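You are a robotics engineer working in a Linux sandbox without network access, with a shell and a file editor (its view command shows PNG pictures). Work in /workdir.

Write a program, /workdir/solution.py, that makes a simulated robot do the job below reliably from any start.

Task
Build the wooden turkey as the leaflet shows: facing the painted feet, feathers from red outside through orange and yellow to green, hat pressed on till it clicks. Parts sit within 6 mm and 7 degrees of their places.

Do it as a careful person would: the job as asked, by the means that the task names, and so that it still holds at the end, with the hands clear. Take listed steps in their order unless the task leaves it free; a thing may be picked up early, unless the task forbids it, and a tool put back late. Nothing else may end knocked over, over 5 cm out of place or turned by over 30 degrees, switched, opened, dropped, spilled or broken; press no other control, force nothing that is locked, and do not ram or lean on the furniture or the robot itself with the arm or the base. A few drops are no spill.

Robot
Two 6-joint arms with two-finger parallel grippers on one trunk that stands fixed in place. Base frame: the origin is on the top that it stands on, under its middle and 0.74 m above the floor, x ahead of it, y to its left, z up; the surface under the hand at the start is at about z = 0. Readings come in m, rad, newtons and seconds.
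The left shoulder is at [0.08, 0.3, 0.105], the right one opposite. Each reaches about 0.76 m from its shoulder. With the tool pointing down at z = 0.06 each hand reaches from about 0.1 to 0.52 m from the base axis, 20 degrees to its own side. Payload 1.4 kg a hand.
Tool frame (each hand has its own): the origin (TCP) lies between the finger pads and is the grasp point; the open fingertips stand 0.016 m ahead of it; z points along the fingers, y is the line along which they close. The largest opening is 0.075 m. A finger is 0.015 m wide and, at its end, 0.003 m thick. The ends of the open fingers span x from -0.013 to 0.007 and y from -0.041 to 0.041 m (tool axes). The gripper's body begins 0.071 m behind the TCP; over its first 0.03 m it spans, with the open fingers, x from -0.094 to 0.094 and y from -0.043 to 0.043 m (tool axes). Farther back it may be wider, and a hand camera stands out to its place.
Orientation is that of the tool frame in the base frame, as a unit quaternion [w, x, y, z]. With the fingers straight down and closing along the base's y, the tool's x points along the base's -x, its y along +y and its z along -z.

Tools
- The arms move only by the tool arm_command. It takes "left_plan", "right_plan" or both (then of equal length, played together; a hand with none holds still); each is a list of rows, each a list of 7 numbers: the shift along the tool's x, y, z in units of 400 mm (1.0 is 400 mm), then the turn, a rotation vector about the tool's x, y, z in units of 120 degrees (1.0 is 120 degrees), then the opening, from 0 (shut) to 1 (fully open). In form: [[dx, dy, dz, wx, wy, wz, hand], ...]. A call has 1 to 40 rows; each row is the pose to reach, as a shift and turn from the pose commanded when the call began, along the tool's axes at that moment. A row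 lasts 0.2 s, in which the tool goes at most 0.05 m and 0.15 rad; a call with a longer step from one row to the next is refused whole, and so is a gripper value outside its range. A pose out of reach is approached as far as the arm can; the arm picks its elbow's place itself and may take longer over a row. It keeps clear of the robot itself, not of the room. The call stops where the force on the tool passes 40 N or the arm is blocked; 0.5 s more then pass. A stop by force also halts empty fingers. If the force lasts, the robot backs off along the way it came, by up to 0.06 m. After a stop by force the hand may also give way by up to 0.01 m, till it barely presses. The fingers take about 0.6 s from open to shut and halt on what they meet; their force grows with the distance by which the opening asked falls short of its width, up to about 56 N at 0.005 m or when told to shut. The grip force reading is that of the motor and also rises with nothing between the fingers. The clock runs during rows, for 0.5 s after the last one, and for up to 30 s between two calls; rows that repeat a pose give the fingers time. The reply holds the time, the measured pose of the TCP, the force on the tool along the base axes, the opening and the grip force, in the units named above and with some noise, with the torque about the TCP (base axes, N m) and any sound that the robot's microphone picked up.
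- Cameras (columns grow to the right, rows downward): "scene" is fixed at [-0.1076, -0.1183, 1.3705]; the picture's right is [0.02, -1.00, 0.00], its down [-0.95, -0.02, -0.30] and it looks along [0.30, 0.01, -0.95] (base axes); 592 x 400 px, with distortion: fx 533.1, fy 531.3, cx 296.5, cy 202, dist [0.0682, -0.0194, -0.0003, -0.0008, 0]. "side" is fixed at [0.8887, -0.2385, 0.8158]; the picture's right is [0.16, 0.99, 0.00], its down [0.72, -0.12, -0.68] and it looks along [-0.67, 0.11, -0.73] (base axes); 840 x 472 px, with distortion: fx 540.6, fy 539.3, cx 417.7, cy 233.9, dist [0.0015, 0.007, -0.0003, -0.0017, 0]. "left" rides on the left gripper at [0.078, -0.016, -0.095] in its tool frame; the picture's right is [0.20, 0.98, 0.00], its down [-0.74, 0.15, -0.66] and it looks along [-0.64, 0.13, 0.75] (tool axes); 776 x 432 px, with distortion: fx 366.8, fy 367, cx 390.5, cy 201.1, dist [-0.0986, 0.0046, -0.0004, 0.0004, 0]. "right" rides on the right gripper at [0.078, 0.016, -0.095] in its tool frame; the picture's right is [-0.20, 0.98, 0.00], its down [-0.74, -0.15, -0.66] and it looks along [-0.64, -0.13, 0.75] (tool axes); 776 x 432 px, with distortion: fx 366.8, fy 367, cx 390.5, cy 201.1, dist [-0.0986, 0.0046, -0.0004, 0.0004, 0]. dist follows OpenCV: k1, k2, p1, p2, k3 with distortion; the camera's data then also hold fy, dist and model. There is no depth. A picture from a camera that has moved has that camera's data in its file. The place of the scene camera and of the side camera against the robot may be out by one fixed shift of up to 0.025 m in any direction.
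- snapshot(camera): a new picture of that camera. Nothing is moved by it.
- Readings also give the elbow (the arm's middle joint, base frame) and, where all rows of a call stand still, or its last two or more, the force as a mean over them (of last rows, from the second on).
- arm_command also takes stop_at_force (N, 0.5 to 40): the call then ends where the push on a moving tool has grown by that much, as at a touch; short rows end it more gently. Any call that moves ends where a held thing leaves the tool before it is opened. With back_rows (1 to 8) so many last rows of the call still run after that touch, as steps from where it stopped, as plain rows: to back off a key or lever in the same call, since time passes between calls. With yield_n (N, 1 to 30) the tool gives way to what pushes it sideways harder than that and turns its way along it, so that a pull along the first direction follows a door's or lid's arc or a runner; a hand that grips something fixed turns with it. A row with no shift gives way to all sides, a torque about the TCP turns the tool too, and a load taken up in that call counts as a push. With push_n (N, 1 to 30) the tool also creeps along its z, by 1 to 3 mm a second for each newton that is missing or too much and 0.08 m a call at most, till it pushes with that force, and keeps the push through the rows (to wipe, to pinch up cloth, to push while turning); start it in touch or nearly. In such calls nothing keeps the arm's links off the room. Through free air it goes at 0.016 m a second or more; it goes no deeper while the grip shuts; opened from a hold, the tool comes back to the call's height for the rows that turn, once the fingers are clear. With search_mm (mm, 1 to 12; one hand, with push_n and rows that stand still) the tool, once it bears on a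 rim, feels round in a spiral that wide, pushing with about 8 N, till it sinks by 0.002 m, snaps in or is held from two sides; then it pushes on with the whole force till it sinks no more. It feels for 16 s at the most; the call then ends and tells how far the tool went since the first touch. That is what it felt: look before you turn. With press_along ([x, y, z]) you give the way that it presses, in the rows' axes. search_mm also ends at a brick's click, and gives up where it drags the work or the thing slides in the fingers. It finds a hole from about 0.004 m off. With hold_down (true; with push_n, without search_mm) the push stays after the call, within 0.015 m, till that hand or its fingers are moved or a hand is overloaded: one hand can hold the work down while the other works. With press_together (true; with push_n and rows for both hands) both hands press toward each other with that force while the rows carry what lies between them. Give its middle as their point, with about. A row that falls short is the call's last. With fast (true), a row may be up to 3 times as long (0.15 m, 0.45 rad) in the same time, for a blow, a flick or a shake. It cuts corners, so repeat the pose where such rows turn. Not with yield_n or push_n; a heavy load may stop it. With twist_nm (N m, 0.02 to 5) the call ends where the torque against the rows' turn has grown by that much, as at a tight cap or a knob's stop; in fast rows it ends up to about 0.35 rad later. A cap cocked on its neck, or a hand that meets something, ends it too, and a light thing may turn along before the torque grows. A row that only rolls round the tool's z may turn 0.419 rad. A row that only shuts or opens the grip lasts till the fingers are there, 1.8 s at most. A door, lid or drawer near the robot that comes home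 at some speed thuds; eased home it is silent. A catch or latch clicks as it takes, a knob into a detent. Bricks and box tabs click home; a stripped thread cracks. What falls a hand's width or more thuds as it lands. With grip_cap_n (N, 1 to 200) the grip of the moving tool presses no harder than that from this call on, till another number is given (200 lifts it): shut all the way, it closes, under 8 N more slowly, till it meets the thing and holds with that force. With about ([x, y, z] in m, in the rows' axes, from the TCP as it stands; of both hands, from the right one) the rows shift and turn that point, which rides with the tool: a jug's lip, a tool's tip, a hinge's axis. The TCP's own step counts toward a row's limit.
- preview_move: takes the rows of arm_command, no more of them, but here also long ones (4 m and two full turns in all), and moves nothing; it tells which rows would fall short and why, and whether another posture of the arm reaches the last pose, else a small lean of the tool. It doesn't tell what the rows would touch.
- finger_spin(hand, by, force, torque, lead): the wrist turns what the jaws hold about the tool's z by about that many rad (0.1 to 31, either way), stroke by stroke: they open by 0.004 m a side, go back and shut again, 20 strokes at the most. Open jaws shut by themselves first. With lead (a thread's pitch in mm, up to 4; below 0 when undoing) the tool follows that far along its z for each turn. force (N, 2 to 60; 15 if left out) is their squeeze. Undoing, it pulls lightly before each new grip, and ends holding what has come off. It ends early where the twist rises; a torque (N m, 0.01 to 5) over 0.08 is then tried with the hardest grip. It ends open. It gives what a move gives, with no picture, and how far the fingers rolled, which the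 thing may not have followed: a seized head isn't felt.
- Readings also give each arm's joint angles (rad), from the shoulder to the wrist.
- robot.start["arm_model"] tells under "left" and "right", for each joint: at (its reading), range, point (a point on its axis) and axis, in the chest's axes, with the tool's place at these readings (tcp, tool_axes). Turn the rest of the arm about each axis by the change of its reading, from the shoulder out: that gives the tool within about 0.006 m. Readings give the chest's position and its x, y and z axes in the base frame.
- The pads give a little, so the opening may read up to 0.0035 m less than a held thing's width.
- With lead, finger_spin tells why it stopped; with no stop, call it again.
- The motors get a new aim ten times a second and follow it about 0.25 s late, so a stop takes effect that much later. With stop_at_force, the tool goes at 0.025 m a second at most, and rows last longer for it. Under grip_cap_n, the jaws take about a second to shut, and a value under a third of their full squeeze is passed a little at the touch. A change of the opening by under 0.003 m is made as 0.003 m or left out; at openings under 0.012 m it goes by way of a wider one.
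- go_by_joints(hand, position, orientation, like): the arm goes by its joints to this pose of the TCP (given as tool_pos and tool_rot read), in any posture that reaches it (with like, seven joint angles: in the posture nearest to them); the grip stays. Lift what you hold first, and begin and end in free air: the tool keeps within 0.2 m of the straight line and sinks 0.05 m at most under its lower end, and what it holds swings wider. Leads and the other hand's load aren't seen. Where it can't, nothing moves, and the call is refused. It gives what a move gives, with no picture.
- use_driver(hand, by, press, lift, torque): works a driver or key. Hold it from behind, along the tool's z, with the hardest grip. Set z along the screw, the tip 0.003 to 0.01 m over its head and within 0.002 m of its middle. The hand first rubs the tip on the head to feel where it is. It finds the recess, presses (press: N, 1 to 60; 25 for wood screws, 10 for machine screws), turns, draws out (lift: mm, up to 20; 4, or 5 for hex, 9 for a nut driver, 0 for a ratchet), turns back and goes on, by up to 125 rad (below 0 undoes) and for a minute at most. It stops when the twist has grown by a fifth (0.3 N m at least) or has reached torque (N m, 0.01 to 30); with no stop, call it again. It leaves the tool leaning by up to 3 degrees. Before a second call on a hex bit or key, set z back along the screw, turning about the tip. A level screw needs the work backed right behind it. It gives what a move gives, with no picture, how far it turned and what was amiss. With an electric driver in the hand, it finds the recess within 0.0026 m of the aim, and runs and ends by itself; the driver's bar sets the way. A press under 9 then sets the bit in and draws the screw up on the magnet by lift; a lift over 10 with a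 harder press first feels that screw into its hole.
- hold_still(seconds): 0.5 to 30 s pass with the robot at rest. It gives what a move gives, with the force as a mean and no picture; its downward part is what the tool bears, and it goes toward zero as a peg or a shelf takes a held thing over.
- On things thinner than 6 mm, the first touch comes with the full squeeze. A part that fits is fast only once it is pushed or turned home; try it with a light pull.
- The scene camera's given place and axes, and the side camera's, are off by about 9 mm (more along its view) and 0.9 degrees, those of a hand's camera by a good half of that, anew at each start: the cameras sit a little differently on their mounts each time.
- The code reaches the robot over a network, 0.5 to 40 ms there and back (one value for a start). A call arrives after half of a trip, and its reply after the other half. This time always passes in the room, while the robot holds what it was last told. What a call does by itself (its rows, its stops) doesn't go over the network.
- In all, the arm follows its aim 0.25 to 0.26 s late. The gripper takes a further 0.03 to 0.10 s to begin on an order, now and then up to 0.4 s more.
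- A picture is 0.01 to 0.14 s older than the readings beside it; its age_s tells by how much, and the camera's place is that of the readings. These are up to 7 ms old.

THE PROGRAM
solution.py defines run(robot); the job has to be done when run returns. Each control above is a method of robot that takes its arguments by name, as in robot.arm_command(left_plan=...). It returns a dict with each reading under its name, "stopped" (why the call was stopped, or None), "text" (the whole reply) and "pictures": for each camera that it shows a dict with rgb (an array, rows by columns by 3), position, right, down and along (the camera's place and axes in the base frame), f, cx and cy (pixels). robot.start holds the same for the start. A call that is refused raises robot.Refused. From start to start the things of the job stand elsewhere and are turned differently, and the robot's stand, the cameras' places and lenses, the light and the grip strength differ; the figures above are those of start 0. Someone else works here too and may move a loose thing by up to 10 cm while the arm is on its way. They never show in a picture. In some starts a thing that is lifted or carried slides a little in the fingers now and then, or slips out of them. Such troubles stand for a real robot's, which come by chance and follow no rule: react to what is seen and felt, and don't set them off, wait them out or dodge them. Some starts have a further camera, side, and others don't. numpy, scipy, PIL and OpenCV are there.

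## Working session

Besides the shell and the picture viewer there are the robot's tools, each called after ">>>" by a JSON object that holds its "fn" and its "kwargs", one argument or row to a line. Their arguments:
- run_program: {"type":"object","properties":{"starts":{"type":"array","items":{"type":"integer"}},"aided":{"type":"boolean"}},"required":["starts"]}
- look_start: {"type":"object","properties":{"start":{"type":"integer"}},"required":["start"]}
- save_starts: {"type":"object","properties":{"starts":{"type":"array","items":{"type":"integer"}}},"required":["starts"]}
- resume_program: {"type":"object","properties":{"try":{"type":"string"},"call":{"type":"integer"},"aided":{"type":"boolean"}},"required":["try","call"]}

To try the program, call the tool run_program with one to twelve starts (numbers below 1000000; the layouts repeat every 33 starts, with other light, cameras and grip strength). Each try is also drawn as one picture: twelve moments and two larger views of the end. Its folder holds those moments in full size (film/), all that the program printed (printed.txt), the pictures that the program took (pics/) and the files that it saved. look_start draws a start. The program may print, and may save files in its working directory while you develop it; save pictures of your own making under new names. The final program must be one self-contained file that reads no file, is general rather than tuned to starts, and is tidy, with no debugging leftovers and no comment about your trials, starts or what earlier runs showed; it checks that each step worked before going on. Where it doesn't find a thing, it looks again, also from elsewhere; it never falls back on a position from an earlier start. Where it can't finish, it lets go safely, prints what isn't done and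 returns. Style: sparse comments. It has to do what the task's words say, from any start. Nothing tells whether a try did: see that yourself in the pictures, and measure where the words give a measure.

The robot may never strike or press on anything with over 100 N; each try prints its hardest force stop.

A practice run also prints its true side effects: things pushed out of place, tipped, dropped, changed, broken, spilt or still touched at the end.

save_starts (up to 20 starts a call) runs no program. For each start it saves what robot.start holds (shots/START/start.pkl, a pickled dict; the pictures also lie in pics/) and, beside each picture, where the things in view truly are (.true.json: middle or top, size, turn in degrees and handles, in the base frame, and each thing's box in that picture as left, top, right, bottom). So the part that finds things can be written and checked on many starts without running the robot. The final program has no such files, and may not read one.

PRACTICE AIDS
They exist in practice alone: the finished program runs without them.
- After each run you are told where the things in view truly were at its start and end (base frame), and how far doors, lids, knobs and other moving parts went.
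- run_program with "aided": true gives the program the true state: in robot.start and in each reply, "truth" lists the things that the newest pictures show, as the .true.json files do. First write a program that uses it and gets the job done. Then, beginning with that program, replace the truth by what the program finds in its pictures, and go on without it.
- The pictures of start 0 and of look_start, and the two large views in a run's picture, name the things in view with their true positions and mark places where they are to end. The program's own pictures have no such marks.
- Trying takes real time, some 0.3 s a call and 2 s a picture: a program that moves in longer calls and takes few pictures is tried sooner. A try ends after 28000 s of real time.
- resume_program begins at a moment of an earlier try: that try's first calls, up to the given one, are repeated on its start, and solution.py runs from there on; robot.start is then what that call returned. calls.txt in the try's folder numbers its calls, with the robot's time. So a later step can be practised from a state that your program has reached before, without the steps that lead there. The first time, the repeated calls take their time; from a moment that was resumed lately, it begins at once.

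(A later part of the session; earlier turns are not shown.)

```bash
cd /workdir; cat src/c_kit.py
```

```text
from b_shapes import *

# ---------------------------------------------------------------- the robot's shapes

def finger_pieces(side):
    """One finger from its tip to its root, with its gripping face in the plane y = 0."""
    stations = [(15.4, 5.8, -7.3, 2.6, 2.6, 0.3), (-3, 6.8, -21.5, 5.0, 4.5, 0.4), (-14, 7.3, -31, 6.7, 6, 0.6),
                (-43, 7.7, -62, 18.5, 14, 2.5), (-55, 7.5, -95, 24.3, 20, 4), (-67, 7.5, -97, 24.5, 20, 4.5)]
    rings = [[(p, side * t, z), (p, side * c, z), (p - 2 * c - 0.5, 0, z), (m, 0, z), (m, side * u, z)]
             for z, p, m, t, u, c in stations]
    return rings[0] + rings[1] + rings[2], rings[2] + rings[3], rings[3] + rings[4] + rings[5]


@functools.cache
def both_fingers(width):
    shape = Shape()
    for side in SIDES:
        for points in finger_pieces(side):
            shape.add(np.array(points) + Y * side * width * 500)
    shape.done()
    shape.rank[(shape.points[:, 2] < -0.0645) | (shape.points[:, 0] < -0.04)] = 1e9
    return shape


SIDES = (-1, 1)
FINGERS = {side: [lump(points, spacing=s) for points, s in zip(finger_pieces(side), (4, 7, 11))] for side in SIDES}
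PALM = lump(box((-95, 6), (-48, 48), (-91, -67)), drum((31, -91), (31, -195), count=10, x=-44), spacing=13)
CAMERA = {hand: lump(box((-14, 14), (-14, 14), (-20, 10)) + CAMERA_AT[hand] * 1000,
                     box((-20, -14), (-9, 9), (-132, -108)) + (box((-6, 6), (-7, 7), (-18, -4)) + CAMERA_AT[hand] * 1000).tolist(),
                     spacing=10) for hand in HANDS}
LINK_SHAPES = {1: lump(box((-32, 32), (-42, 42), (20, 296)), spacing=28, paint="grey"),
               2: lump(box((-92, -28), (-36, 36), (0, 275)), box((-80, 30), (-42, 42), (-32, 30)), spacing=25, paint="grey"),
               3: lump(box((-98, 32), (-42, 42), (-30, 106)), spacing=18)}
FOOT_SHAPE = lump(box((-40, 52), (-45, 45), (-105, 32)), box((-40, 40), (-102, 102), (-105, -85)))
POLE = lump(drum((55, 0), (55, 90), count=12), box((-30, 30), (-28, 28), (0, 100)) + box((-130, -70), (-28, 28), [720]))


def hand_shapes(hand, tool, width):
    """The gripper's shapes with their poses, the two fingertips first."""
    fingers = {side: tool @ pose([0, side * width / 2, 0]) for side in SIDES}
    return [(FINGERS[side][i], fingers[side]) for i in range(3) for side in SIDES] + [(PALM, tool), (CAMERA[hand], tool)]


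def arm_shapes(hand, frames, width):
    return hand_shapes(hand, frames[..., 6, :, :], width) + [(s, frames[..., i, :, :]) for i, s in LINK_SHAPES.items()]


# ---------------------------------------------------------------- the kit (mm; a part's origin is the root of its tenon)

HALF_TURN = turn(Z, math.pi)
TAIL_SLOT, BODY_SLOT = at(0, 45, 26), at(0, -15, 26)
NECK_SOCKET, HAT_SEAT = at(0, 0, 92), at(0, 0, 70.4)
WING_SOCKETS = [at(0, 0, 42, 55) @ at(0, 0, 50), at(0, 0, 42, -55) @ at(0, 0, 50) @ HALF_TURN]
FAN_SOCKETS = {k: at(0, 0, 35, 16 * k) @ at(0, 0, 65) for k in range(-3, 4)}
FEATHERS = ("red", "orange", "yellow", "green")
EYE_WHITES = np.concatenate([np.array(arc(3.3, 57, 0, 315, 8)) + [x, 0] for x in (-7.5, 7.5)])
CHEEKS = np.array(mirrored([(4, 66), (11, 65), (16, 56), (15, 49), (11, 44)]))


def stand_shape():
    s = Shape().add(box((-100, 100), (-80, 80), (0, 26)), "stand")
    s.mark(TAIL_SLOT, oblong(81.2, 17.1), -1).mark(BODY_SLOT, oblong(41.1, 25), -1)
    for x in (-20.8, 20.8):
        for a, b in (((0, -38), (0, -48)), ((0, -56), (0, -73)), ((4.1, -55.5), (13.6, -68.2)), ((-4.1, -55.5), (-13.6, -68.2))):
            s.mark(at(x, 0, 26), stroke(a, b, 2), 1)
    return s.done()


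def rack_shape():
    return Shape().add(box((-115, 115), (-100, 100), (0, 26)), "pine").mark(at(0, 0, 26), oblong(41.3, 25.3), -1).done()


def tail_shape():
    s = Shape().add(plate([(64.9, 0), (-64.9, 0)] + arc(64.9, 35, -90, 90, 41), 23.9), "pine").add(tenon(80, 16, 14), "pine")
    for socket in FAN_SOCKETS.values():
        s.mark(socket, oblong(10.1, 7), -1)
    return s.done(7)


def body_shape():
    foot = math.degrees(math.acos(-42 / 49.9))
    s = Shape().add(plate(arc(49.9, 42, -foot, foot, 61), 35.8), "body").add(tenon(40, 24, 14), "body")
    for socket in WING_SOCKETS + [NECK_SOCKET]:
        s.mark(socket, oblong(10.1, 7), -1)
    return s.done(7)


def head_shape():
    top = math.degrees(math.acos(18.4 / 21))
    s = Shape().add(plate(arc(21, 52, top, 360 - top, 31), 15.8), "head").add(plate(mirrored([(7.9, 0), (10.6, 35)]), 15.8), "head")
    s.add(tenon(9, 6, 20.4), "head").add(drum((4, 70.4), (4, 79.5), count=16), "head", seen=False)
    s.add(box((-5, 5), [-7.9], (42, 52)) + [(0, -18, 47)], "yellow", seen=False)
    s.add(box((-3, 3), (-7.9, -9.5), (24, 42)), "red", seen=False)
    for x in (-7.5, 7.5):
        s.mark(face(-7.9), np.array(arc(4.7, 57, 0, 330, 12)) + [x, 0], 1, 2.5)
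    return s.done(4)


def wing_shape():
    outline = [(-5.2, 0), (-9.7, 4.7), (-12.8, 8.6), (-11.9, 22.8), (0, 31.8), (20.2, 32.4), (45.8, 24.1), (61.3, 12.4),
               (51.1, 4.8), (30.1, 0)]
    s = Shape().add(plate(outline, 6), "wing").add(tenon(9, 6, 20.7), "wing")
    for y in (-3, 3):
        for low, high, tip in ((22.9, 25.8, (50, 15.9)), (14.8, 17.7, (55.5, 12.3)), (6.9, 9.7, (60, 8.7))):
            s.mark(face(y), [(3.9, low), (3.9, high), tip], -1, 2)
    return s.done(4)


def hat_shape():
    rings = (14.6, 3), (13.8, 11.3), (12, 29.7)
    s = Shape().add(drum((22, 0), (22, 3))).add(drum(*rings[:2]), "yellow").add(drum(*rings[1:]))
    for ring, other in itertools.permutations(np.array(drum(ring)) / 1000 for ring in rings[:2]):
        for a, b, inward in zip(ring, np.roll(ring, -1, 0), other - ring):
            normal = unit((a + b) * [1, 1, 0])
            s.edge(a, b, normal, normal, inward, inward, MARK, PAINTS.index("yellow"), 1)
    return s.done(4)


def feather_shape(paint):
    vane = mirrored([(3.7, 0), (13, 56), (16.3, 82), (16.3, 96.4), (13.2, 110.5), (7.2, 121), (0, 126)])
    s = Shape().add(plate(vane, 5.9), paint).add(tenon(9, 5.9, 16), paint)
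    for y in (-2.95, 2.95):
        s.mark(face(y), stroke((0, 15.8), (0, 86.7), 1.9), 1).mark(face(y), mirrored([(0, 86.7), (5, 99.4), (0, 115)]), 1, 4)
    return s.done(5)


def leaflet_shape():
    s = Shape().add([(x, y + d, z) for x in (-210, 210) for y, z in ((-88, 1), (40, 265)) for d in (0, 1.5)], "paper")
    return s.add(box((-190, 190), (-80, 97), [0]) + box((-190, 190), (40, 44), [245]), "grey", seen=False).done()


class Grasp:
    """A pose of the tool on a part, with the part's width there and a cost for how poorly it holds."""

    def __init__(self, T, width, cost):
        self.pose, self.width, self.cost = T, width, cost


def pinches(closing, width, spots, angles, both=False, short=0):
    """Grasps that close along an axis of the part and come in at these angles about it. spots: x, z and a cost."""
    straight = np.cross(closing, -Y if closing[1] == 0 else X)
    straight = straight * (-1 if straight[2] > 0 else 1)
    return [Grasp(frame([x / 1000, 0, z / 1000], rot(closing * a) @ straight, closing * way) @ pose(-Z * short / 1000), width / 1000, cost)
            for x, z, cost in spots for a in np.radians(angles) for way in ((1, -1) if both else (1,))]


def flat_pinches(closing, width, spots, thickness, both=False):
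    """Grasps across a plate that lies on a top, with the fingertips down to its far face."""
    return [g for a in around(45) for g in pinches(
        closing, width, spots, [a - 90, a + 90], both, 15.4 - (thickness / 2 - 6.6 * abs(math.sin(rad(a)))) / math.cos(rad(a)))]


def rim_pinches(width, radius, height, depths, angles):
    return [g for a in angles for depth, cost in depths for g in pinches(
        Y, width, [((radius - depth) * math.sin(rad(a)), height + (radius - depth) * math.cos(rad(a)), cost)], [a])]


def around(limit, size=15):
    return np.arange(-limit, limit + 1, size)


def lying(shape, R):
    """The shape's pose on a level top when it is turned by R, its middle over the origin."""
    middle = R @ shape.middle
    return pose([-middle[0], -middle[1], -(shape.corners @ R.T)[:, 2].min()], R)


class Kind:
    """What is known beforehand of one sort of thing. Its tenon is so long and goes so deep into its socket."""

    def __init__(self, shape, tenon=0, depth=0, mass=0.01, grasps=(), turns=1, tilts=(0,), wobble=0.3):
        self.shape, self.tenon, self.depth, self.mass, self.wobble = shape, tenon / 1000, depth / 1000, mass, wobble
        self.paint = shape.solids[0].paint
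        self.turns = [turn(Z, 2 * math.pi * k / turns) for k in range(turns)]
        self.rests = [lying(shape, rot(X * rad(t)) if np.isscalar(t) else rot(np.radians(t))) for t in tilts]
        self.grasps = [g for g in grasps if self.fits(g)]

    def fits(self, grasp):
        shapes = hand_shapes("left", grasp.pose, grasp.width + 0.002)[:7]
        return min(self.shape.distance(apply(T, s.probes)).min() - (0.004 if s is PALM else 0) for s, T in shapes) > 0

    def home(self, mouth):
        return mouth @ pose(Z * (self.tenon - self.depth))


TAIL_GRASPS = rim_pinches(24, 65, 35, [(58, 0.2), (42, 0), (26, 0.05), (10, 0.3)], around(90))
BODY_GRASPS = (rim_pinches(36, 50, 42, [(56, 0.2), (40, 0), (24, 0.05), (10, 0.3)], around(105))
               + pinches(X, 40, [(0, -8.5, 1.0)], [-135, -120, -105, -90, 90, 105, 120, 135]))
WING_GRASPS = (pinches(Y, 6, [(-3, 19, 0.1), (4, 21, 0), (18, 20, 0.2), (33, 17, 0.5), (48, 14, 0.7)], around(165), both=True)
               + pinches(Z, 32.4, [(15, 16.2, 0.6)], [-120, -90, -60, 60, 90, 120], both=True)
               + flat_pinches(Z, 32.4, [(15, 16.2, 0.8)], 6, both=True))
HEAD_GRASPS = (pinches(Y, 16, [(0, 69, 0.4), (13, 54, 0.4), (-13, 54, 0.4), (0, 10, 0.3)], around(135), both=True)
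               + pinches(X, 19.5, [(0, 14, 0.2)], around(135), both=True)
               + flat_pinches(X, 19.5, [(0, 14, 0.4)], 12, both=True)
               + [g for a in around(40, 20) for closing in [rot(Y * rad(a)) @ X] for g in
                  pinches(closing, 42, [(0, 52, 0.1 + abs(a) / 200)], around(135), both=True)
                  + flat_pinches(closing, 42, [(0, 52, 0.3 + abs(a) / 200)], 14, both=True)])
HAT_GRASPS = ([g for a in around(105, 7.5) for g in pinches(Y, 27.5, [(0, 25 - max(abs(a) - 45, 0) / 15, 0)], [a])]
              + pinches(Y, 44, [(0, 1.5, 0.8)], 180 + around(45), short=9))
FEATHER_GRASPS = (pinches(Y, 6, [(0, 114, 0.3), (0, 98, 0.15), (0, 82, 0.05), (0, 66, 0), (0, 42, 0.15), (0, 20, 0.3)], around(135))
                  + pinches(X, 32.6, [(0, 89, 0.3)], around(135)) + pinches(X, 32.6, [(0, 94, 0.5)], around(135), short=6)
                  + pinches(X, 28.8, [(0, 58, 0.5)], around(135)) + pinches(X, 22.5, [(0, 42, 0.5)], around(135))
                  + flat_pinches(X, 32.6, [(0, 89, 0.8)], 5.9) + flat_pinches(X, 22.5, [(0, 42, 1.0)], 5.9))

HEAD_TILTS = (-90, 77.5) + tuple((x, way * y, 0) for x, y in ((74.6, 37.1), (49, 63), (0, 76.5)) for way in SIDES)

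KINDS = {
    "stand": Kind(stand_shape()),
    "rack": Kind(rack_shape(), turns=2),
    "quiver": Kind(Shape().add(box((-105, 105), (-65, 65), (0, 22)), "pine").done(), turns=2),
    "leaflet": Kind(leaflet_shape()),
    "tail": Kind(tail_shape(), 14, 14, 0.17, TAIL_GRASPS, 2, (0, 90)),
    "body": Kind(body_shape(), 14, 14, 0.17, BODY_GRASPS, 2, (0, 90), 1.0),
    "wing": Kind(wing_shape(), 20.7, 19.2, 0.01, WING_GRASPS, 1, (90, -90), 1.0),
    "head": Kind(head_shape(), 20.4, 19.1, 0.02, HEAD_GRASPS, 1, HEAD_TILTS, 6.0),
    "hat": Kind(hat_shape(), 9, 8.6, 0.01, HAT_GRASPS, 24, (0, 180, 110.5)),
    **{paint: Kind(feather_shape(paint), 16, 19.3, 0.01, FEATHER_GRASPS, 2, (90,), 1.5) for paint in FEATHERS}}

# Where a part stands in another thing; that thing's symmetry gives the rest.
SOCKETS = {
    "rack": [("tail", at(-40, 75, 26)), ("wing", at(30, -75, 26)), ("wing", at(-30, -75, 26) @ HALF_TURN),
             ("body", at(0, 0, 26)), ("head", at(85, 75, 26)), ("head", at(85, 75, 26) @ HALF_TURN)],
    "quiver": [("feather", at(x, y, 21)) for y, xs in ((-45, (-54, 0, 54)), (45, (-81, -27, 27, 81))) for x in xs],
    "stand": [("tail", TAIL_SLOT), ("body", BODY_SLOT)],
    "body": [("wing", KINDS["wing"].home(WING_SOCKETS[0])), ("head", KINDS["head"].home(NECK_SOCKET))],
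    "head": [("hat", KINDS["hat"].home(HAT_SEAT))],
    "tail": [("feather", KINDS["red"].home(FAN_SOCKETS[k])) for k in range(4)]}
```

```bash
cd /workdir; cat src/e_world.py
```

```text
from d_vision import *

# ---------------------------------------------------------------- what is believed of the world

STATES = 220
FLEX = np.array([0, 2, 2, 8, 8, 8]) / 1000
DRIFT = np.array([2, 1.5, 1.5, 3, 3, 4]) / 1000
BACKLASH = 0.003


class Belief:
    """A Kalman filter over the errors of the arms, the cameras and the things."""

    def __init__(self):
        self.P, self.parts, self.used = np.zeros((STATES, STATES)), [], 0

    def allot(self, owner, cov):
        slot = slice(self.used, self.used + len(cov))
        self.used, self.P[slot, slot] = slot.stop, cov
        self.parts.append(owner)
        return slot

    def relative(self, base, node):
        """The pose of node in base, and the step in its own axes per change of the state."""
        T = node.pose()
        return inv(base.pose()) @ T, adjoint(inv(T)) @ (node.slope() - base.slope())

    def doubt(self, base, node):
        J = self.relative(base, node)[1]
        return J @ self.P @ J.T

    def update(self, base, node, measured, H, pull=0):
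        """Take in that node stands at the measured pose in base, with information H."""
        total = np.zeros(STATES)
        for _ in range(3):
            T, J = self.relative(base, node)
            PJ = self.P @ J.T
            gain = PJ @ np.linalg.inv(np.eye(6) + H @ J @ PJ)
            change = gain @ (H @ (unstep(inv(T) @ measured) + J @ total) + pull) - total
            for part in self.parts:
                part.correct(change[part.slot])
            total += change
            if np.abs(change).max() < 0.004:
                break
        self.P -= gain @ H @ PJ.T
        self.P = (self.P + self.P.T) / 2


class Node:
    """A pose that is known up to a small step, relative to a parent."""

    def __init__(self, belief, parent, local, cov):
        self.belief, self.parent, self.local = belief, parent, local
        self.slot = belief.allot(self, cov)

    def pose(self):
        return self.local if self.parent is None else self.parent.pose() @ self.local

    def slope(self):
        J = np.zeros((6, STATES)) if self.parent is None else self.parent.slope()
        J[:, self.slot] = adjoint(self.pose())
        return J

    def correct(self, change):
        self.local = self.local @ step(change)

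    def loosen(self, cov):
        self.belief.P[self.slot, self.slot] += cov

    def reset(self, parent, local, cov):
        self.parent, self.local = parent, local
        self.belief.P[self.slot] = self.belief.P[:, self.slot] = 0
        self.loosen(cov)

    def rebase(self, parent, relabel=np.eye(4)):
        """Hang the node on another parent where it is, perhaps with its axes turned by a symmetry."""
        T, J = self.belief.relative(parent, self)
        F = np.eye(STATES)
        F[self.slot] = adjoint(inv(relabel)) @ J
        self.belief.P = F @ self.belief.P @ F.T
        self.parent, self.local = parent, T @ relabel


class Arm:
    """An arm's tool frame, from its readings and what is learnt of their errors."""

    def __init__(self, belief, hand):
        self.hand, self.belief = hand, belief
        self.foot = Node(belief, None, pose(FOOT[hand]), spread(12, 0.9))
        self.errors = np.concatenate([np.zeros(6), FLEX, np.zeros(6)])
        self.slot = belief.allot(self, np.diag(np.concatenate([[0.025] * 3, [0.045] * 3, 0.5 * FLEX, DRIFT]) ** 2))
        self.q, self.slack, self.torques = None, np.zeros(6), np.zeros(6)
        self.width, self.held, self.grasp, self.cached = OPENING, None, None, None

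    def base(self):
        return self.foot.local @ pose(-FOOT[self.hand])

    def emptied(self):
        return self.held is not None and self.width < 0.002

    def read(self, tool, q):
        """Take in the readings of the tool's pose and of the joints, which are both rounded."""
        frames = link_frames(self.hand, q)
        weights = 0.0004 / np.array([0.0001] * 3 + [0.001] * 3)
        J = weights[:, None] * adjoint(inv(frames[6])) @ joint_twists(frames)
        q = q + np.linalg.solve(np.eye(6) + J.T @ J, J.T @ (weights * unstep(inv(frames[6]) @ tool)))
        moved = q - (q if self.q is None else self.q)
        self.q, self.cached = q, None
        self.torques = gravity_torques(link_frames(self.hand, q), self.held.kind.mass if self.held else 0)
        self.slack = self.slack_after(moved, self.torques)
        keep = np.exp(-np.abs(moved) / 0.15 - np.abs(moved).max() / 0.5)
        drift, P = np.arange(self.slot.stop - 6, self.slot.stop), self.belief.P
        self.errors[12:] *= keep
        P[drift] *= keep[:, None]
        P[:, drift] *= keep
        P[drift, drift] += (1 - keep ** 2) * DRIFT ** 2

    def slack_after(self, moved, torques):
        return np.where(np.abs(torques) > 0.05, np.sign(torques) * BACKLASH, np.clip(self.slack - moved, -BACKLASH, BACKLASH))

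    def bend(self, torques):
        return self.errors[:6] + self.errors[6:12] * torques + self.errors[12:]

    def angles(self):
        """The joints' true angles."""
        return self.q + self.bend(self.torques) + self.slack

    def frames(self, angles=None):
        if angles is not None:
            return self.base() @ link_frames(self.hand, angles)
        if self.cached is None:
            self.cached = self.frames(self.angles())
        return self.cached

    def pose(self):
        return self.frames()[6]

    def slope(self):
        J, twists = self.foot.slope(), joint_twists(self.frames())
        J[:, self.slot] = np.hstack([twists, twists * self.torques, twists])
        return J

    def correct(self, change):
        self.errors += change
        self.cached = None

    def loosen(self):
        drift = np.arange(self.slot.stop - 6, self.slot.stop)
        self.belief.P[drift, drift] += (1.5 * DRIFT) ** 2

    def solve(self, T):
        """True joint angles for tool poses, and their room to the ends of both the joints and their readings."""
        q, room = inverse(self.hand, inv(self.base()) @ T)
        reading = q - self.errors[:6]
        return q, np.minimum(room, np.minimum(reading - Q_LOW, Q_HIGH - reading).min(-1))

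    def shapes(self, angles=None):
        return arm_shapes(self.hand, self.frames(angles), self.width)


class Thing(Node):
    def __init__(self, belief, name):
        super().__init__(belief, None, np.eye(4), spread(0, 0))
        self.call(name)
        self.found, self.misses, self.socket = False, 0, None
        self.forget_looks()

    def call(self, name):
        self.name, self.kind, self.shape = name, KINDS[name], KINDS[name].shape

    def stand_in(self, holder, socket):
        self.socket = socket
        self.reset(holder, socket, self.play())

    def forget_looks(self):
        self.looks, self.face_votes, self.tints, self.ill_fitting = 0, 0, np.zeros(len(FEATHERS)), False

    def chain(self):
        """The thing and those that it stands in."""
        return [self] + (self.parent.chain() if isinstance(self.parent, Thing) else [])

    def known(self):
        return all(t.found for t in self.chain())

    def middle(self):
        return apply(self.pose(), self.shape.middle)

    def level_spread(self, T, mm, degrees, tilt=None):
        """Covariance of a slide and a turn on a level top, for the thing at T."""
        tilt = tilt or (self.kind.wobble if self.kind.grasps else 0.1)
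        A = adjoint(inv(T) @ pose(apply(T, self.shape.middle)))
        return A @ spread(np.array([mm, mm, max(0.3, 0.2 * tilt)]), np.array([tilt, tilt, degrees])) @ A.T

    def play(self):
        """Covariance of the part's pose in a socket."""
        lean = np.array([1.0, 0.5, 0.4] if self.kind.mass > 0.1 else [2.0, 2.5, 2.5])
        A = adjoint(pose(-Z * self.kind.tenon / 2))
        return A @ spread(0.3, lean) @ A.T

    def leeway(self):
        """How far the thing may have been nudged or have slid unnoticed."""
        if self.parent is None:
            return self.level_spread(self.pose(), 8, 6)
        if isinstance(self.parent, Arm):
            A = adjoint(inv(self.local))
            return A @ spread(np.array([4, 0.3, 4]), np.array([0.7, 8, 0.7])) @ A.T
        return 2 * self.play() + spread(np.array([0, 0, 1.5]), 0)


class World:
    def __init__(self, start):
        self.rng = np.random.default_rng(0)
        self.belief = belief = Belief()
        self.ground = Node(belief, None, np.eye(4), spread(0, 0))
        self.arms = {hand: Arm(belief, hand) for hand in HANDS}
        self.things = [Thing(belief, name) for name in
                       ("stand", "rack", "quiver", "leaflet", "tail", "body", "wing", "wing", "head", "hat", "green") + FEATHERS[:3] * 2]
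        self.cameras, self.balance, self.failed_poses = {}, {}, []
        self.take_readings(start)
        for name, picture in start["pictures"].items():
            self.balance[name] = np.array([0.05, 0.05, 4.8, 1]) * 0.1
            view = View(name, picture, self.balance[name])
            if name not in HANDS:
                self.cameras[name] = Node(belief, None, view.given, spread(np.array([12, 12, 16]), 0.9))
                continue
            mount = inv(forward(name, self.arms[name].q)) @ view.given
            self.cameras[name] = Node(belief, self.arms[name], mount, spread(np.array([3.5, 3.5, 5]), 0.4))
            self.see_fingers(view, self.arms[name])

    def named(self, name):
        return [t for t in self.things if t.name == name]

    def ill_fame(self, hand, T):
        """A cost for a pose of the tool like those at which something went wrong."""
        gaps = [gap(T, U) for h, U in self.failed_poses if h == hand]
        return sum(0.8 * math.exp(-(distance / 0.04) ** 2 - (angle / 0.5) ** 2) for distance, angle in gaps)

    def take_readings(self, reply):
        for hand, arm in self.arms.items():
            R = Rotation.from_quat(np.roll(reply[hand + "_tool_rot"], -1)).as_matrix()
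            arm.read(pose(reply[hand + "_tool_pos"], R), joints_of(hand, reply[hand + "_joint angles"]))
            arm.width = reply[hand + "_gripper_width"]

    def view_of(self, name, picture):
        return View(name, picture, self.balance[name])

    def known(self):
        return [t for t in self.things if t.known()]

    def scene(self, name, without=None, C=None):
        """All that is known to be there, as shapes with poses in a camera; without a thing, or an arm's fingers."""
        C = inv(self.cameras[name].pose() if C is None else C)
        shapes = [(t.shape, t.pose()) for t in self.known() if t is not without] + [(POLE, np.eye(4))]
        for hand, arm in self.arms.items():
            shapes += [(s, T) for s, T in arm.shapes()[6 * (arm is without):] if hand != name or s is not CAMERA[hand]]
            shapes.append((FOOT_SHAPE, arm.foot.local))
        return [(s, C @ T) for s, T in shapes]

    def see_fingers(self, view, arm):
        """A hand's own fingers tell how its camera sits, the other hand's how the two arms stand to each other."""
        camera = self.cameras[view.name]
        T, J = self.belief.relative(camera, arm)
        fit = Fit(view, both_fingers(round(arm.width, 3)), T, J @ self.belief.P @ J.T, self.scene(view.name, arm), self.rng)
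        if fit.good(0.5) and fit.surprise < 30:
            self.take_in(camera, arm, fit, spread(0.5, 0.2))
        return fit

    def take_in(self, camera, node, fit, floor):
        soften = np.linalg.inv(np.eye(6) + fit.information @ floor)
        self.belief.update(camera, node, fit.pose, soften @ fit.information, soften @ fit.pull)

    def fit(self, view, thing):
        T, J = self.belief.relative(self.cameras[view.name], thing)
        return Fit(view, thing.shape, T, J @ self.belief.P @ J.T + spread(0.15, 0.1), self.scene(view.name, thing), self.rng)

    def accept(self, view, thing, fit):
        self.take_in(self.cameras[view.name], thing, fit, spread(0.12, 0.12))
        thing.misses, thing.ill_fitting = 0, False
        thing.looks += view.name in HANDS and fit.size > 60
        if thing.name == "head":
            self.check_face(view, thing)
        if thing.name in FEATHERS and view.name in HANDS:
            outline = fit.outline
            inner = (outline.pixels(fit.pose) - 2.5 * outline.normal)[outline.hits & ~outline.marks]
            thing.tints += [view.read(view.layer(PAINTS.index(paint)), inner).sum() if len(inner) else 0 for paint in FEATHERS]
        return True

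    def check_face(self, view, head):
        """The head's outline is the same from both sides; its pale eyes tell which is the face."""
        T, scene = inv(self.cameras[view.name].pose()) @ head.pose(), self.scene(view.name)
        for side in SIDES:
            P = apply(T @ face(7.9 * side), np.column_stack([np.vstack([EYE_WHITES, CHEEKS]), np.zeros(len(EYE_WHITES) + len(CHEEKS))]) / 1000)
            facing, px = -side * T[:3, 1] @ unit(P[0]), view.pixel(P)
            shown = view.inside(px) & (cast(P / P[:, 2:], scene)[0] > P[:, 2] - 0.002)
            eyes, cheeks = (w[s] for w, s in zip(*(np.split(a, [len(EYE_WHITES)]) for a in (view.read(view.warmth, px), shown))))
            if facing < 0.35 or P[0, 2] < 0.03 or facing * view.f[0] / P[0, 2] < 600 or len(eyes) < 8 or len(cheeks) < 3:
                continue
            share = eyes.mean() / max(np.median(cheeks), 0.01)
            if np.median(cheeks) > 0.3 and not 0.62 < share < 0.85:
                head.face_votes = min(head.face_votes + (1 if (share < 0.7) == (side < 0) else -1), 4)
        if head.face_votes < 0:
            parent, head.face_votes = head.parent, 1
            head.rebase(parent or self.ground, HALF_TURN)
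            head.parent = parent

    def sort_feathers(self):
        """Name the feathers by the colours that they have shown from close by."""
        feathers = [t for t in self.things if t.name in FEATHERS]
        names = [t.name for t in feathers]
        merit = [[t.tints[FEATHERS.index(n)] / (t.tints.sum() + 20) + 0.1 * (n == t.name) if t.found else 0 for n in names] for t in feathers]
        for i, j in zip(*linear_sum_assignment(merit, maximize=True)):
            feathers[i].call(names[j])

    def track_closely(self, view, thing):
        fit = self.fit(view, thing)
        return fit.good(0.78) and fit.surprise < 16 and self.accept(view, thing, fit)

    def track_widely(self, view, thing, seen):
        """Look for a thing where it should be and around there. True: seen, False: missed, None: cannot tell."""
        fit, saved = self.fit(view, thing), self.belief.P.copy()
        for loose in thing.chain():
            if seen.get(loose):
                break
            loose.loosen(loose.leeway())
        second = self.fit(view, thing)
        better = second.support > fit.support + 0.1 and second.support * second.size > 1.08 * fit.support * fit.size
        if second.good(0.65) and (better or fit.good() and fit.surprise > 25):
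            return self.accept(view, thing, second)
        self.belief.P = saved
        if fit.good():
            return self.accept(view, thing, fit)
        thing.ill_fitting = fit.size > 80
        if fit.absent() and second.support < 0.6:
            thing.misses += 1
            return False
        return None

    def observe(self, view, only=None):
        """Track the things in view, those first that show most."""
        if view.name in HANDS and gap(*(arm.pose() for arm in self.arms.values()))[0] < 0.25:
            self.see_fingers(view, self.arms[other_hand(view.name)])
        C = inv(self.cameras[view.name].pose())
        sizes = {t: Outline(view, t.shape, C @ t.pose(), self.scene(view.name, t)).weight.sum()
                 for t in self.known() if (t.name != "leaflet" if only is None else t in only)}
        things = sorted((t for t in sizes if sizes[t] >= 10), key=lambda t: -sizes[t])
        seen = {t: self.track_closely(view, t) for t in things}
        standing = [t for t in things if not isinstance(t.parent, Arm)]
        if view.name in HANDS and standing and not any(seen[t] for t in standing):
            self.arms[view.name].loosen()
        for thing in things:
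            seen[thing] = seen[thing] or self.track_widely(view, thing, seen)
        return {t: seen.get(t) for t in self.things}
```

```bash
cd /workdir; cat src/f_find.py src/j_seek.py; cat dev/dbg.py
```

```text
from e_world import *

# ---------------------------------------------------------------- finding things anywhere

AREA = ((-0.1, 0.85), (-0.9, 0.9))
BOARD = 0.025


class Finder:
    """Looks in one view for things whose place is not known; if thorough, also for parts that have fallen on others."""

    def __init__(self, world, view, thorough=True):
        self.world, self.view, self.thorough = world, view, thorough
        self.camera = world.cameras[view.name]

    def hidden(self, paint):
        """Mask of the pixels that show the robot, or known things of this paint."""
        view = self.view
        grid = np.stack(np.meshgrid(np.arange(1, view.width, 4), np.arange(1, view.height, 4)), -1)
        seen = cast(view.ray(grid.reshape(-1, 2)), self.world.scene(view.name))[1].reshape(grid.shape[:2])
        robot = np.isin(seen, [PAINTS.index("grey"), PAINTS.index("black")]).astype(np.uint8)
        mask = (seen == paint) | (cv2.dilate(robot, np.ones((3, 3), np.uint8)) > 0)
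        return np.kron(mask, np.ones((4, 4), bool))[:view.height, :view.width]

    def on_tops(self, kind, rests):
        """Poses in these rests, on the table or on a board, where the picture has a patch of the kind's colour and shape."""
        view, C = self.view, self.camera.pose()
        cell = max(0.002, kind.shape.radius / 28)
        evidence = np.where(self.hidden(kind.paint), 0, view.layer(kind.paint) - 0.3).astype(np.float32)
        origin, size = np.array([AREA[0][0], AREA[1][0]]), int(kind.shape.radius / cell)
        xy = np.stack(np.meshgrid(np.arange(*AREA[0], cell), np.arange(*AREA[1], cell)), -1).astype(np.float32)
        out, pad = [], 3 * size
        for rest, raised in itertools.product(rests, (False, True) if kind.grasps and self.thorough else (False,)):
            level = apply(rest, kind.shape.middle)[2] + raised * BOARD
            P = apply(inv(C), np.dstack([xy, np.full(xy.shape[:2], level)]))
            px = view.pixel(P).astype(np.float32)
            top = cv2.remap(evidence, px, None, cv2.INTER_LINEAR) * (P[..., 2] > 0.05) * (np.abs(P[..., :2]).max(-1) < 1.3 * P[..., 2])
            soft = cv2.GaussianBlur(np.maximum(top, 0), (0, 0), 0.3 * kind.shape.radius / cell)
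            peaks = np.argwhere((soft == cv2.dilate(soft, np.ones((size, size), np.uint8))) & (soft > 0.03))
            top = np.pad(top.astype(np.float32), pad)
            for row, col in peaks[np.argsort(-soft[tuple(peaks.T)])[:5]]:
                spot = origin + np.array([col, row]) * cell
                boards = [t for t in self.world.things[:3] if t.found and t.shape.distance(apply(inv(t.pose()), [[*spot, 0.01]])) < 0.02]
                if raised and not boards:
                    continue
                for yaw in np.arange(0, 2 * math.pi / self.symmetry(kind, rest), rad(12)):
                    T = pose([*spot, boards[0].shape.corners[:, 2].max() if raised else 0], rot(Z * yaw)) @ rest
                    if kind is KINDS["leaflet"] and T[:2, 1] @ unit(spot) < 0.3:
                        continue
                    stamp = self.stamp(kind.shape, T, level, spot, cell, 2 * size)
                    scores = cv2.matchTemplate(top[row:row + 2 * pad + 1, col:col + 2 * pad + 1], stamp, cv2.TM_CCORR)
                    _, score, _, where = cv2.minMaxLoc(scores)
                    out.append((score * (1.4 if rest[2, 2] > 0.99 else 1), shifted(T, [*((np.array(where) - size) * cell), 0]), None))
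        return out

    @staticmethod
    def symmetry(kind, rest):
        return len(kind.turns) if rest[2, 2] > 0.99 else 1

    def stamp(self, shape, T, level, spot, cell, half):
        """The shape's shadow from the camera on a level plane: weights that reward it filled and its surround empty."""
        eye, mask = self.camera.pose()[:3, 3], np.zeros((2 * half + 1,) * 2, np.uint8)
        for solid in shape.solids:
            if solid.paint == shape.solids[0].paint:
                P = apply(T, solid.corners) - eye
                flat = (eye + P * ((level - eye[2]) / np.minimum(P[:, 2:], -0.01)))[:, :2]
                cv2.fillConvexPoly(mask, cv2.convexHull(np.rint(((flat - spot) / cell + half) * 8).astype(np.int32)), 1, shift=3)
        ring = cv2.dilate(mask, np.ones((7, 7), np.uint8)) - mask
        return (mask / max(mask.sum(), 1) - 0.7 * ring / max(ring.sum(), 1)).astype(np.float32)

    def in_holders(self, thing):
        """Poses in the holders' free sockets, by how well the picture's colour fits there."""
        out, C = [], inv(self.camera.pose())
        scene = self.world.scene(self.view.name)
        for holder in self.world.known():
            for name, socket in SOCKETS.get(holder.name, ()):
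                for T in (holder.pose() @ t @ socket for t in holder.kind.turns):
                    if name != ("feather" if thing.name in FEATHERS else thing.name) or self.taken(thing, T, holder):
                        continue
                    P = apply(C @ T, (thing.shape.probes[thing.shape.probes[:, 2] > 0.005] - thing.shape.middle) * 0.8 + thing.shape.middle)
                    px = self.view.pixel(P)
                    shown = (P[:, 2] > 0.03) & self.view.inside(px)
                    shown[shown] = cast(P[shown] / P[shown, 2:], scene)[0] > P[shown, 2]
                    if shown.mean() > 0.4:
                        out.append((self.view.read(self.view.layer(thing.kind.paint), px[shown]).mean() - 0.1, T, holder))
        return out

    def taken(self, thing, T, holder=None):
        """Would the thing at T cut into another one?"""
        points = apply(T, np.vstack([thing.shape.middle, (thing.shape.corners + thing.shape.middle) / 2]))
        return any(t.shape.distance(apply(inv(t.pose()), points)).min() < -0.001 for t in self.world.known() if t is not holder)

    def guesses(self, thing, rests):
        """The likeliest poses, each with a score and the holder that it stands in."""
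        out = []
        for score, T, holder in sorted(self.in_holders(thing) + self.on_tops(thing.kind, rests), key=lambda g: -g[0]):
            if score < 0.15 or len(out) == (10 if self.thorough else 5):
                break
            if not self.taken(thing, T, holder) and not any(d < 0.015 and a < 0.4 for d, a in (gap(T, g[1]) for g in out)):
                out.append((score, T, holder))
        return out

    def leanings(self, kind):
        """Some poses in which a part might lean on something."""
        rng = self.world.rng
        return [lying(kind.shape, rot(X * a) @ rot(Z * rng.uniform(0, 7)) @ kind.rests[rng.integers(len(kind.rests))][:3, :3])
                for a in np.linspace(0.2, 1.1, 8)]

    def suppose(self, thing, T, holder, leaning, mm, degrees):
        """Believe that the thing is about at T."""
        if holder:
            return thing.stand_in(holder, inv(holder.pose()) @ T)
        cov = thing.level_spread(T, mm, degrees, 15 * leaning)
        cov[:3, :3] += leaning * np.outer(*[0.015 * unit((inv(T) @ self.camera.pose())[:3, 3] - thing.shape.middle)] * 2)
        thing.reset(None, T, cov)

    def find(self, thing, least=0.65):
        """Search the view for a thing. Where it is not found, what was believed of it stays."""
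        world, kind, finds = self.world, thing.kind, []
        before, saved = thing.pose(), (thing.found, thing.parent, thing.local, thing.socket, world.belief.P.copy())
        for leaning in (False, True):
            if leaning and (not (self.thorough and kind.grasps and self.view.name in HANDS) or any(f[1].support > 0.85 for f in finds)):
                break
            thing.found = False
            guesses = self.guesses(thing, kind.rests + (self.leanings(kind) if leaning else []))
            thing.found = True
            for score, T, holder in guesses:
                T = T if holder else min((T @ t for t in kind.turns), key=lambda U: gap(U, before)[1])
                self.suppose(thing, T, holder, leaning, 4 + 40 * thing.shape.radius, 7)
                fit = world.fit(self.view, thing)
                if fit.good(0.8 if leaning else least) and fit.painted > least - 0.15:
                    finds.append(((fit.support + fit.painted + score) / 2 + 0.1 * bool(holder) - 0.05 * leaning, fit, T, holder, leaning))
        if not finds:
            thing.found, thing.parent, thing.local, thing.socket, world.belief.P = saved
            return False
        _, fit, *place = max(finds, key=lambda f: f[0])
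        self.suppose(thing, *place, 60, 20)
        world.take_in(self.camera, thing, fit, spread(0.3, 0.3))
        thing.misses = 0
        thing.forget_looks()
        return True

    def find_missing(self):
        absent = set()
        for thing in self.world.things:
            if not thing.found and thing.name not in absent and not self.find(thing):
                absent.add(thing.name)
from i_pilot import *

# ---------------------------------------------------------------- keeping track of things


class Seeker(Pilot):
    """Finds things, at the start and when they are no longer where they were."""

    def __init__(self, robot):
        super().__init__(robot)
        self.fixed_cameras = [name for name in self.world.cameras if name not in HANDS]
        self.surveyed = False

    def scan(self, view):
        """Search a view for what is missing or not where it was."""
        finder = Finder(self.world, view, self.surveyed)
        finder.find_missing()
        for thing in self.world.known():
            if self.seen[thing] is False and not isinstance(thing.parent, Arm) and not self.world.track_closely(view, thing):
                if not finder.find(thing, 0.75):
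                    thing.found = thing.misses < 2
            elif thing.ill_fitting and thing.parent is None and thing.kind.grasps:
                thing.ill_fitting = False
                finder.find(thing, 0.75)

    def overview(self):
        for hand in HANDS:
            self.park(hand)
        for camera in self.fixed_cameras:
            self.scan(self.look(camera))

    def look_at(self, point, hands=None, near=0.28, merit=None):
        """Search around a point with the first of these hands that can see it, else with the nearer one."""
        for hand in hands or sorted(HANDS, key=lambda h: bool(self.arms[h].held) + np.linalg.norm(point - FOOT[h])):
            self.park(other_hand(hand))
            q = self.viewpoint(hand, point, near, 1.6 * near, merit)
            if q is not None:
                self.travel(hand, q)
                self.scan(self.look(hand))
                return True
        return False

    def survey(self):
        world = self.world
        for camera in self.fixed_cameras:
            view = world.view_of(camera, self.robot.start["pictures"][camera])
            self.seen = world.observe(view)
            self.scan(view)
        for hand, arm in self.arms.items():
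            raised = arm.angles() - 0.55 * np.eye(6)[1]
            self.follow(hand, [between(arm.angles(), raised), between(raised, PARKED)], 0.035)
        self.overview()
        for hand in HANDS:
            for target in sorted((t for t in world.things[:3] if t.found), key=lambda t: np.linalg.norm(t.middle() - FOOT[hand]))[:2]:
                self.look_at(target.middle(), [hand])
        self.surveyed = True

    def confirm(self, things, views=4):
        """Look at things from changing sides until each has been seen or is given up as lost."""
        for attempt in range(views):
            things = [t for t in things if t.known()]
            if not things:
                break
            side = unit(self.world.rng.normal(size=3) * [1, 1, 0] * (1 if attempt else 0.5) - Z)
            if self.look_at(np.mean([t.middle() for t in things], 0), near=0.22, merit=lambda sight: 2 * sight @ side):
                things = [t for t in things if not self.seen[t]]
        return things

    def hunt(self, enough, near):
        """Search the table, from a point outward, until enough() holds."""
        self.overview()
        spots = [np.array([x, y, 0.02]) for x in (0.12, 0.33, 0.52) for y in np.arange(-0.7, 0.71, 0.2)]
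        edges = Space(self.world, "left").edges
        spots = [s for s in spots if edges[0] < s[1] < edges[1]]
        for spot in [near * [1, 1, 0] + 0.02 * Z] + sorted(spots, key=lambda s: np.linalg.norm(s - near)):
            if enough():
                break
            self.look_at(spot)
"""dev-only wrappers: logging, overlays, recording"""
import sys; sys.path.insert(0,'/workdir/src'); sys.path.insert(0,'/workdir/dev')
from k_job import *
import k_job,pickle,time,os,traceback,functools
from dv import overlay,compare,tname
np.set_printoptions(precision=1,suppress=True,linewidth=250)
LOG=open('log.txt','a')
def log(*a): print(*a,file=LOG,flush=True)
class Rob:
    def __init__(s,robot,n=0): s.r=robot; s.start=robot.start; s.Refused=robot.Refused; s.n=n; s.rec=[]; s.t0=time.time(); s.spent=0; s.truth=robot.start.get('truth')
    def __getattr__(s,name):
        f=getattr(s.r,name)
        def call(**kw):
            t=time.time(); s.n+=1
            try: out=f(**kw)
            except s.Refused as e: log('  REFUSED',s.n,name,str(e)[:400]); s.rec.append((s.n,name,kw,e.args)); raise
            s.spent+=time.time()-t
            if name=='preview_move':
                if 'every row' not in out['text']: log('  PREVIEW',out['text'][:300])
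            elif name!='snapshot':
                extra=[l for l in out['text'].split('\n') if not l.startswith(('left_','right_','chest','t:','left joints allow','right joints allow'))]
                if out['stopped'] or extra: log('  REPLY',s.n,out['stopped'],'|',' / '.join(extra)[:400])
            rec=dict(out)
            if name=='snapshot': rec['pictures']={c:dict(p,rgb=cv2.imencode('.png',p['rgb'])[1]) for c,p in out['pictures'].items()}
            else: rec.pop('pictures',None)
            s.rec.append((s.n,name,kw,rec))
            if name=='snapshot' and out.get('truth'): s.truth=out['truth']
            return out
        return call
class Dbg(Builder):
    pics=True
    def look(s,camera,*a,**k):
        s.world.last={}
        old={t:(t.parent,t.local,t.found) for t in s.world.things}
        v=super().look(camera,*a,**k); n=s.robot.n
        for t,(p,T,f) in old.items():
            if f and p is t.parent and not isinstance(p,Thing) and t.name!='leaflet' and s.surveyed and strayed(T,t.local,t,4 if p else 6,6 if t.name!='hat' else 900): log(f'  SHIFT {n} {t.name} {"in hand" if p else "on table"}',(apply(t.local,t.shape.middle)-apply(T,t.shape.middle))*1000,f'{math.degrees(gap(T,t.local)[1]):.0f}deg')
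        log(f'  look {n} {camera}',' '.join(f"{t.name}{'+' if r else '-' if r is False else '?'}{s.world.last[t]}" for t,r in s.seen.items() if s.world.last.get(t) and (not r or isinstance(t.parent,Arm) or s.world.last[t].count('(')>1 and int(s.world.last[t][1:].split('/')[0])<62)),f'[{sum(bool(r) for r in s.seen.values())} seen]')
        if s.pics: cv2.imwrite(f'v{n:04d}_{camera}.jpg',overlay(s.world,v,1.5),[1,80])
        return v
    def carry_out(s,step):
        log(f'=== step {s.steps.index(step)} {step.name} call {s.robot.n} t={s.reply["t"]} real {time.time()-s.robot.t0:.0f}'); s.save(f'{s.robot.n}')
        try: return super().carry_out(step)
        except (Mishap,s.robot.Refused) as e: log('!!! MISHAP call',s.robot.n,e); raise
    def recover(s):
        log(f' > recover call {s.robot.n}',[(t.name,t.misses,t.found) for t in s.world.things if t.misses or not t.found]); s.save(f'{s.robot.n}r')
        try: return super().recover()
        except (Mishap,s.robot.Refused) as e: log('!!! MISHAP in recover call',s.robot.n,e); raise
    def save(s,tag):
        r=s.robot; s.robot=None; rep=s.reply; s.reply={k:v for k,v in rep.items() if k!='pictures'}
        pickle.dump(s,open(f'state_{tag}.pkl','wb'),protocol=5) if False else Pk(open(f'state_{tag}.pkl','wb')).dump(s); s.robot=r; s.reply=rep
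REG={}
for n,k in KINDS.items():
    REG['k'+n]=k; REG['s'+n]=k.shape
IDS={id(v):k for k,v in REG.items()}
class Pk(pickle.Pickler):
    def persistent_id(s,o): return IDS.get(id(o))
class Un(pickle.Unpickler):
    def persistent_load(s,k): return REG[k]
def hd(h): return f'{h.hand} at {h.grasp.pose[:3,3]*1000} z{(h.grasp.pose[:3,2]*10).round()} w{h.grasp.width*1000:.0f} open{h.opening*1000:.0f} cost{h.cost:.1f}'
def traced(name,fmt):
    f=getattr(Builder,name,None)
    if f is None: return
    def g(s,*a,**k):
        log(f' > {name} call {s.robot.n}',fmt(s,*a,**k)); return f(s,*a,**k)
    setattr(Dbg,name,g)
traced('pick',lambda s,t,h:f'{t.name} {t.middle()*1000} {hd(h)} {t.tints if t.name in FEATHERS else ""}')
traced('hand_over',lambda s,t,m:f'{t.name} to {hd(m.taker)} site {m.site[:3,3]*1000}')
traced('seat',lambda s,st,t,h:f'{t.name} {hd(h)}')
traced('hunt',lambda s,*a:str([t.name for t in s.world.things if not t.found]))
traced('confirm',lambda s,ts,*a:str([t.name for t in ts]))
traced('press',lambda s,h,l,f:f'{f} F {s.reply.get(h+"_wrist_force")}')
for n in ('set_down','find_in_hand','let_go','helper_view','finish','overview'): traced(n,lambda s,*a,**k:'')
def tip_offset(s,step,thing):
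    o=Builder.tip_offset(s,step,thing); arm=thing.parent
    R=(inv(step.pose())@thing.pose())[:3,:3]; R=min((R@t[:3,:3] for t in thing.kind.turns),key=lambda r:-np.trace(r))
    log(f'    tip call {s.robot.n}',o*1000,'rot',np.degrees(rotvec(R)),'sd',np.sqrt(np.diag(s.tip_doubt(step,thing)))*1000,'F',s.reply.get(getattr(arm,'hand','left')+'_wrist_force'))
    return o
Dbg.tip_offset=tip_offset
def shortfall(s,hand,goal,axis):
    o=Builder.shortfall(s,hand,goal,axis); log(f'    shortfall call {s.robot.n} {o*1000:.1f} F',s.reply.get(hand+'_wrist_force')); return o
Dbg.shortfall=shortfall
_fit=World.fit
def fit(s,view,thing):
    f=_fit(s,view,thing)
    if not hasattr(s,'last'): s.last={}
    if f.size>=10: s.last[thing]=s.last.get(thing,'')+f'({f.support*100:.0f}/{f.painted*100:.0f},{f.size:.0f},s{f.stray:.0f},x{f.surprise:.0f})'
    return f
World.fit=fit
_find=Finder.find
def find(s,thing,*a,**k):
    old=thing.middle() if thing.found else None; r=_find(s,thing,*a,**k)
    if r and (old is not None or s.view.name in HANDS or getattr(s.world,'surveyed',0)): log(f'  FOUND {thing.name} in {s.view.name} at',thing.middle()*1000,'z',thing.pose()[:3,2],'in',getattr(thing.parent,'name',None),'was',None if old is None else old*1000)
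    return r
Finder.find=find
_cf=World.check_face
def check_face(s,view,head):
    v=head.face_votes; T=head.pose(); _cf(s,view,head)
    if gap(T,head.pose())[1]>1: log('    face FLIPPED')
    elif head.face_votes<v: log('    face vote AGAINST',head.face_votes)
World.check_face=check_face
_so=World.sort_feathers
def sort_feathers(s):
    n=[t.name for t in s.things]; _so(s)
    if n!=[t.name for t in s.things]: log('  RENAMED',[(a,t.name,t.found,t.tints) for a,t in zip(n,s.things) if a!=t.name])
World.sort_feathers=sort_feathers
def report(b,truth):
    out,W=compare(b.world,truth)
    log('missing',[t.name for t in b.world.things if not t.found],' '.join(f'{t.name}{e[0]}{e[1]:.1f},{e[2]:.1f}' for t,e in out.items() if np.abs(e[0]).max()>2.5 or abs(e[1])>3 or abs(e[2])>3))
def dump(b): pickle.dump(dict(start=b.robot.start,rec=b.robot.rec),open('rec.pkl','wb'))
def load(run,call):
    import glob
    b=Un(open((glob.glob(f'/workdir/runs/{run}/state_{call}.pkl')+glob.glob(f'/workdir/runs/{run}*/state_{call}.pkl'))[0],'rb')).load()
    b.surveyed=True
    for t in b.world.things: t.__dict__.setdefault('looks',0); t.__dict__.setdefault('ill_fitting',False)
    return b
def resume(robot,run,call):
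    b=load(run,call); b.robot=Rob(robot,int(str(call).rstrip('r')))
    if run<'033': b.lead={h:np.array([-FRICTION,FRICTION]) for h in HANDS}
    return b
_sf=World.see_fingers
def see_fingers(s,view,arm):
    before=inv(s.cameras[view.name].pose())@arm.pose(); f=_sf(s,view,arm)
    if f.size: log(f'    fingers {arm.hand} in {view.name} ({f.support*100:.0f}/{f.painted*100:.0f},{f.size:.0f},s{f.stray:.0f},x{f.surprise:.0f}) moved',unstep(inv(before)@inv(s.cameras[view.name].pose())@arm.pose())*1000)
    return f
World.see_fingers=see_fingers
def follow(s,hand,legs,pace,touching=False):
    arm=s.arms[hand]; todo=getattr(s,'drops',None)
    if todo and arm.held and pace>0.012 and s.steps.index(s.open_steps()[0]) in todo:
        todo.remove(s.steps.index(s.open_steps()[0])); Q=np.concatenate(legs); k=max(2,int(len(Q)*np.random.uniform(0,0.9)))
        Builder.follow(s,hand,[Q[:k]],pace); log(f'  DROPPING {arm.held.name} call {s.robot.n} at',arm.held.middle()*1000)
        s.set_fingers(hand,arm.width+0.03); s.send(hand,[s.aim[hand]]*2); s.set_fingers(hand,0)
    return Builder.follow(s,hand,legs,pace,touching)
Dbg.follow=follow
def whole(robot,state=None,limit=None,drop=0):
    b=resume(robot,*state) if state else Dbg(Rob(robot))
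    try:
        if not state:
            try: b.survey()
            except (Mishap,robot.Refused) as e: log('!!! MISHAP in survey',e)
            log('survey done; missing',[t.name for t in b.world.things if not t.found]); b.world.surveyed=1
        elif str(state[1]).endswith('r'):
            try: b.recover()
            except Mishap: pass
        if limit: b.steps=b.steps[:limit]
        b.drops={k for k in range(1,13) if np.random.rand()<drop}
        b.build()
        while drop and b.open_steps() and b.open_steps()[0].name not in('tail','body'):
            st=b.open_steps()[0]; log('!!! MISHAP GIVEN UP',st.name); st.part=functools.partial(getattr,st,'owner'); b.build()
        b.finish()
    except Exception: log(traceback.format_exc())
    for s in b.steps:
        t=s.part()
        if t: log('END',s.name,f'{np.linalg.norm(t.middle()-apply(s.pose(),t.shape.middle))*1000:.1f}mm {math.degrees(min(gap(t.local@u,s.socket)[1] for u in t.kind.turns)):.1f}deg')
        else: log('END',s.name,'NOT DONE')
    for s in b.steps: s.__dict__.pop('part',None)
    b.save(f'{b.robot.n}'); dump(b); log('time',round(time.time()-b.robot.t0),round(b.robot.spent),b.robot.n,b.reply['t'],'click',b.hat_clicked)
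def picture(run,call):
    import glob
    rec=pickle.load(open(glob.glob(f'/workdir/runs/{run}*/rec.pkl')[0],'rb'))['rec']
    n,name,kw,out=next(r for r in rec if r[0]==call); c=kw['camera']; p=out['pictures'][c]
    return c,dict(p,rgb=cv2.imdecode(p['rgb'],1))
```

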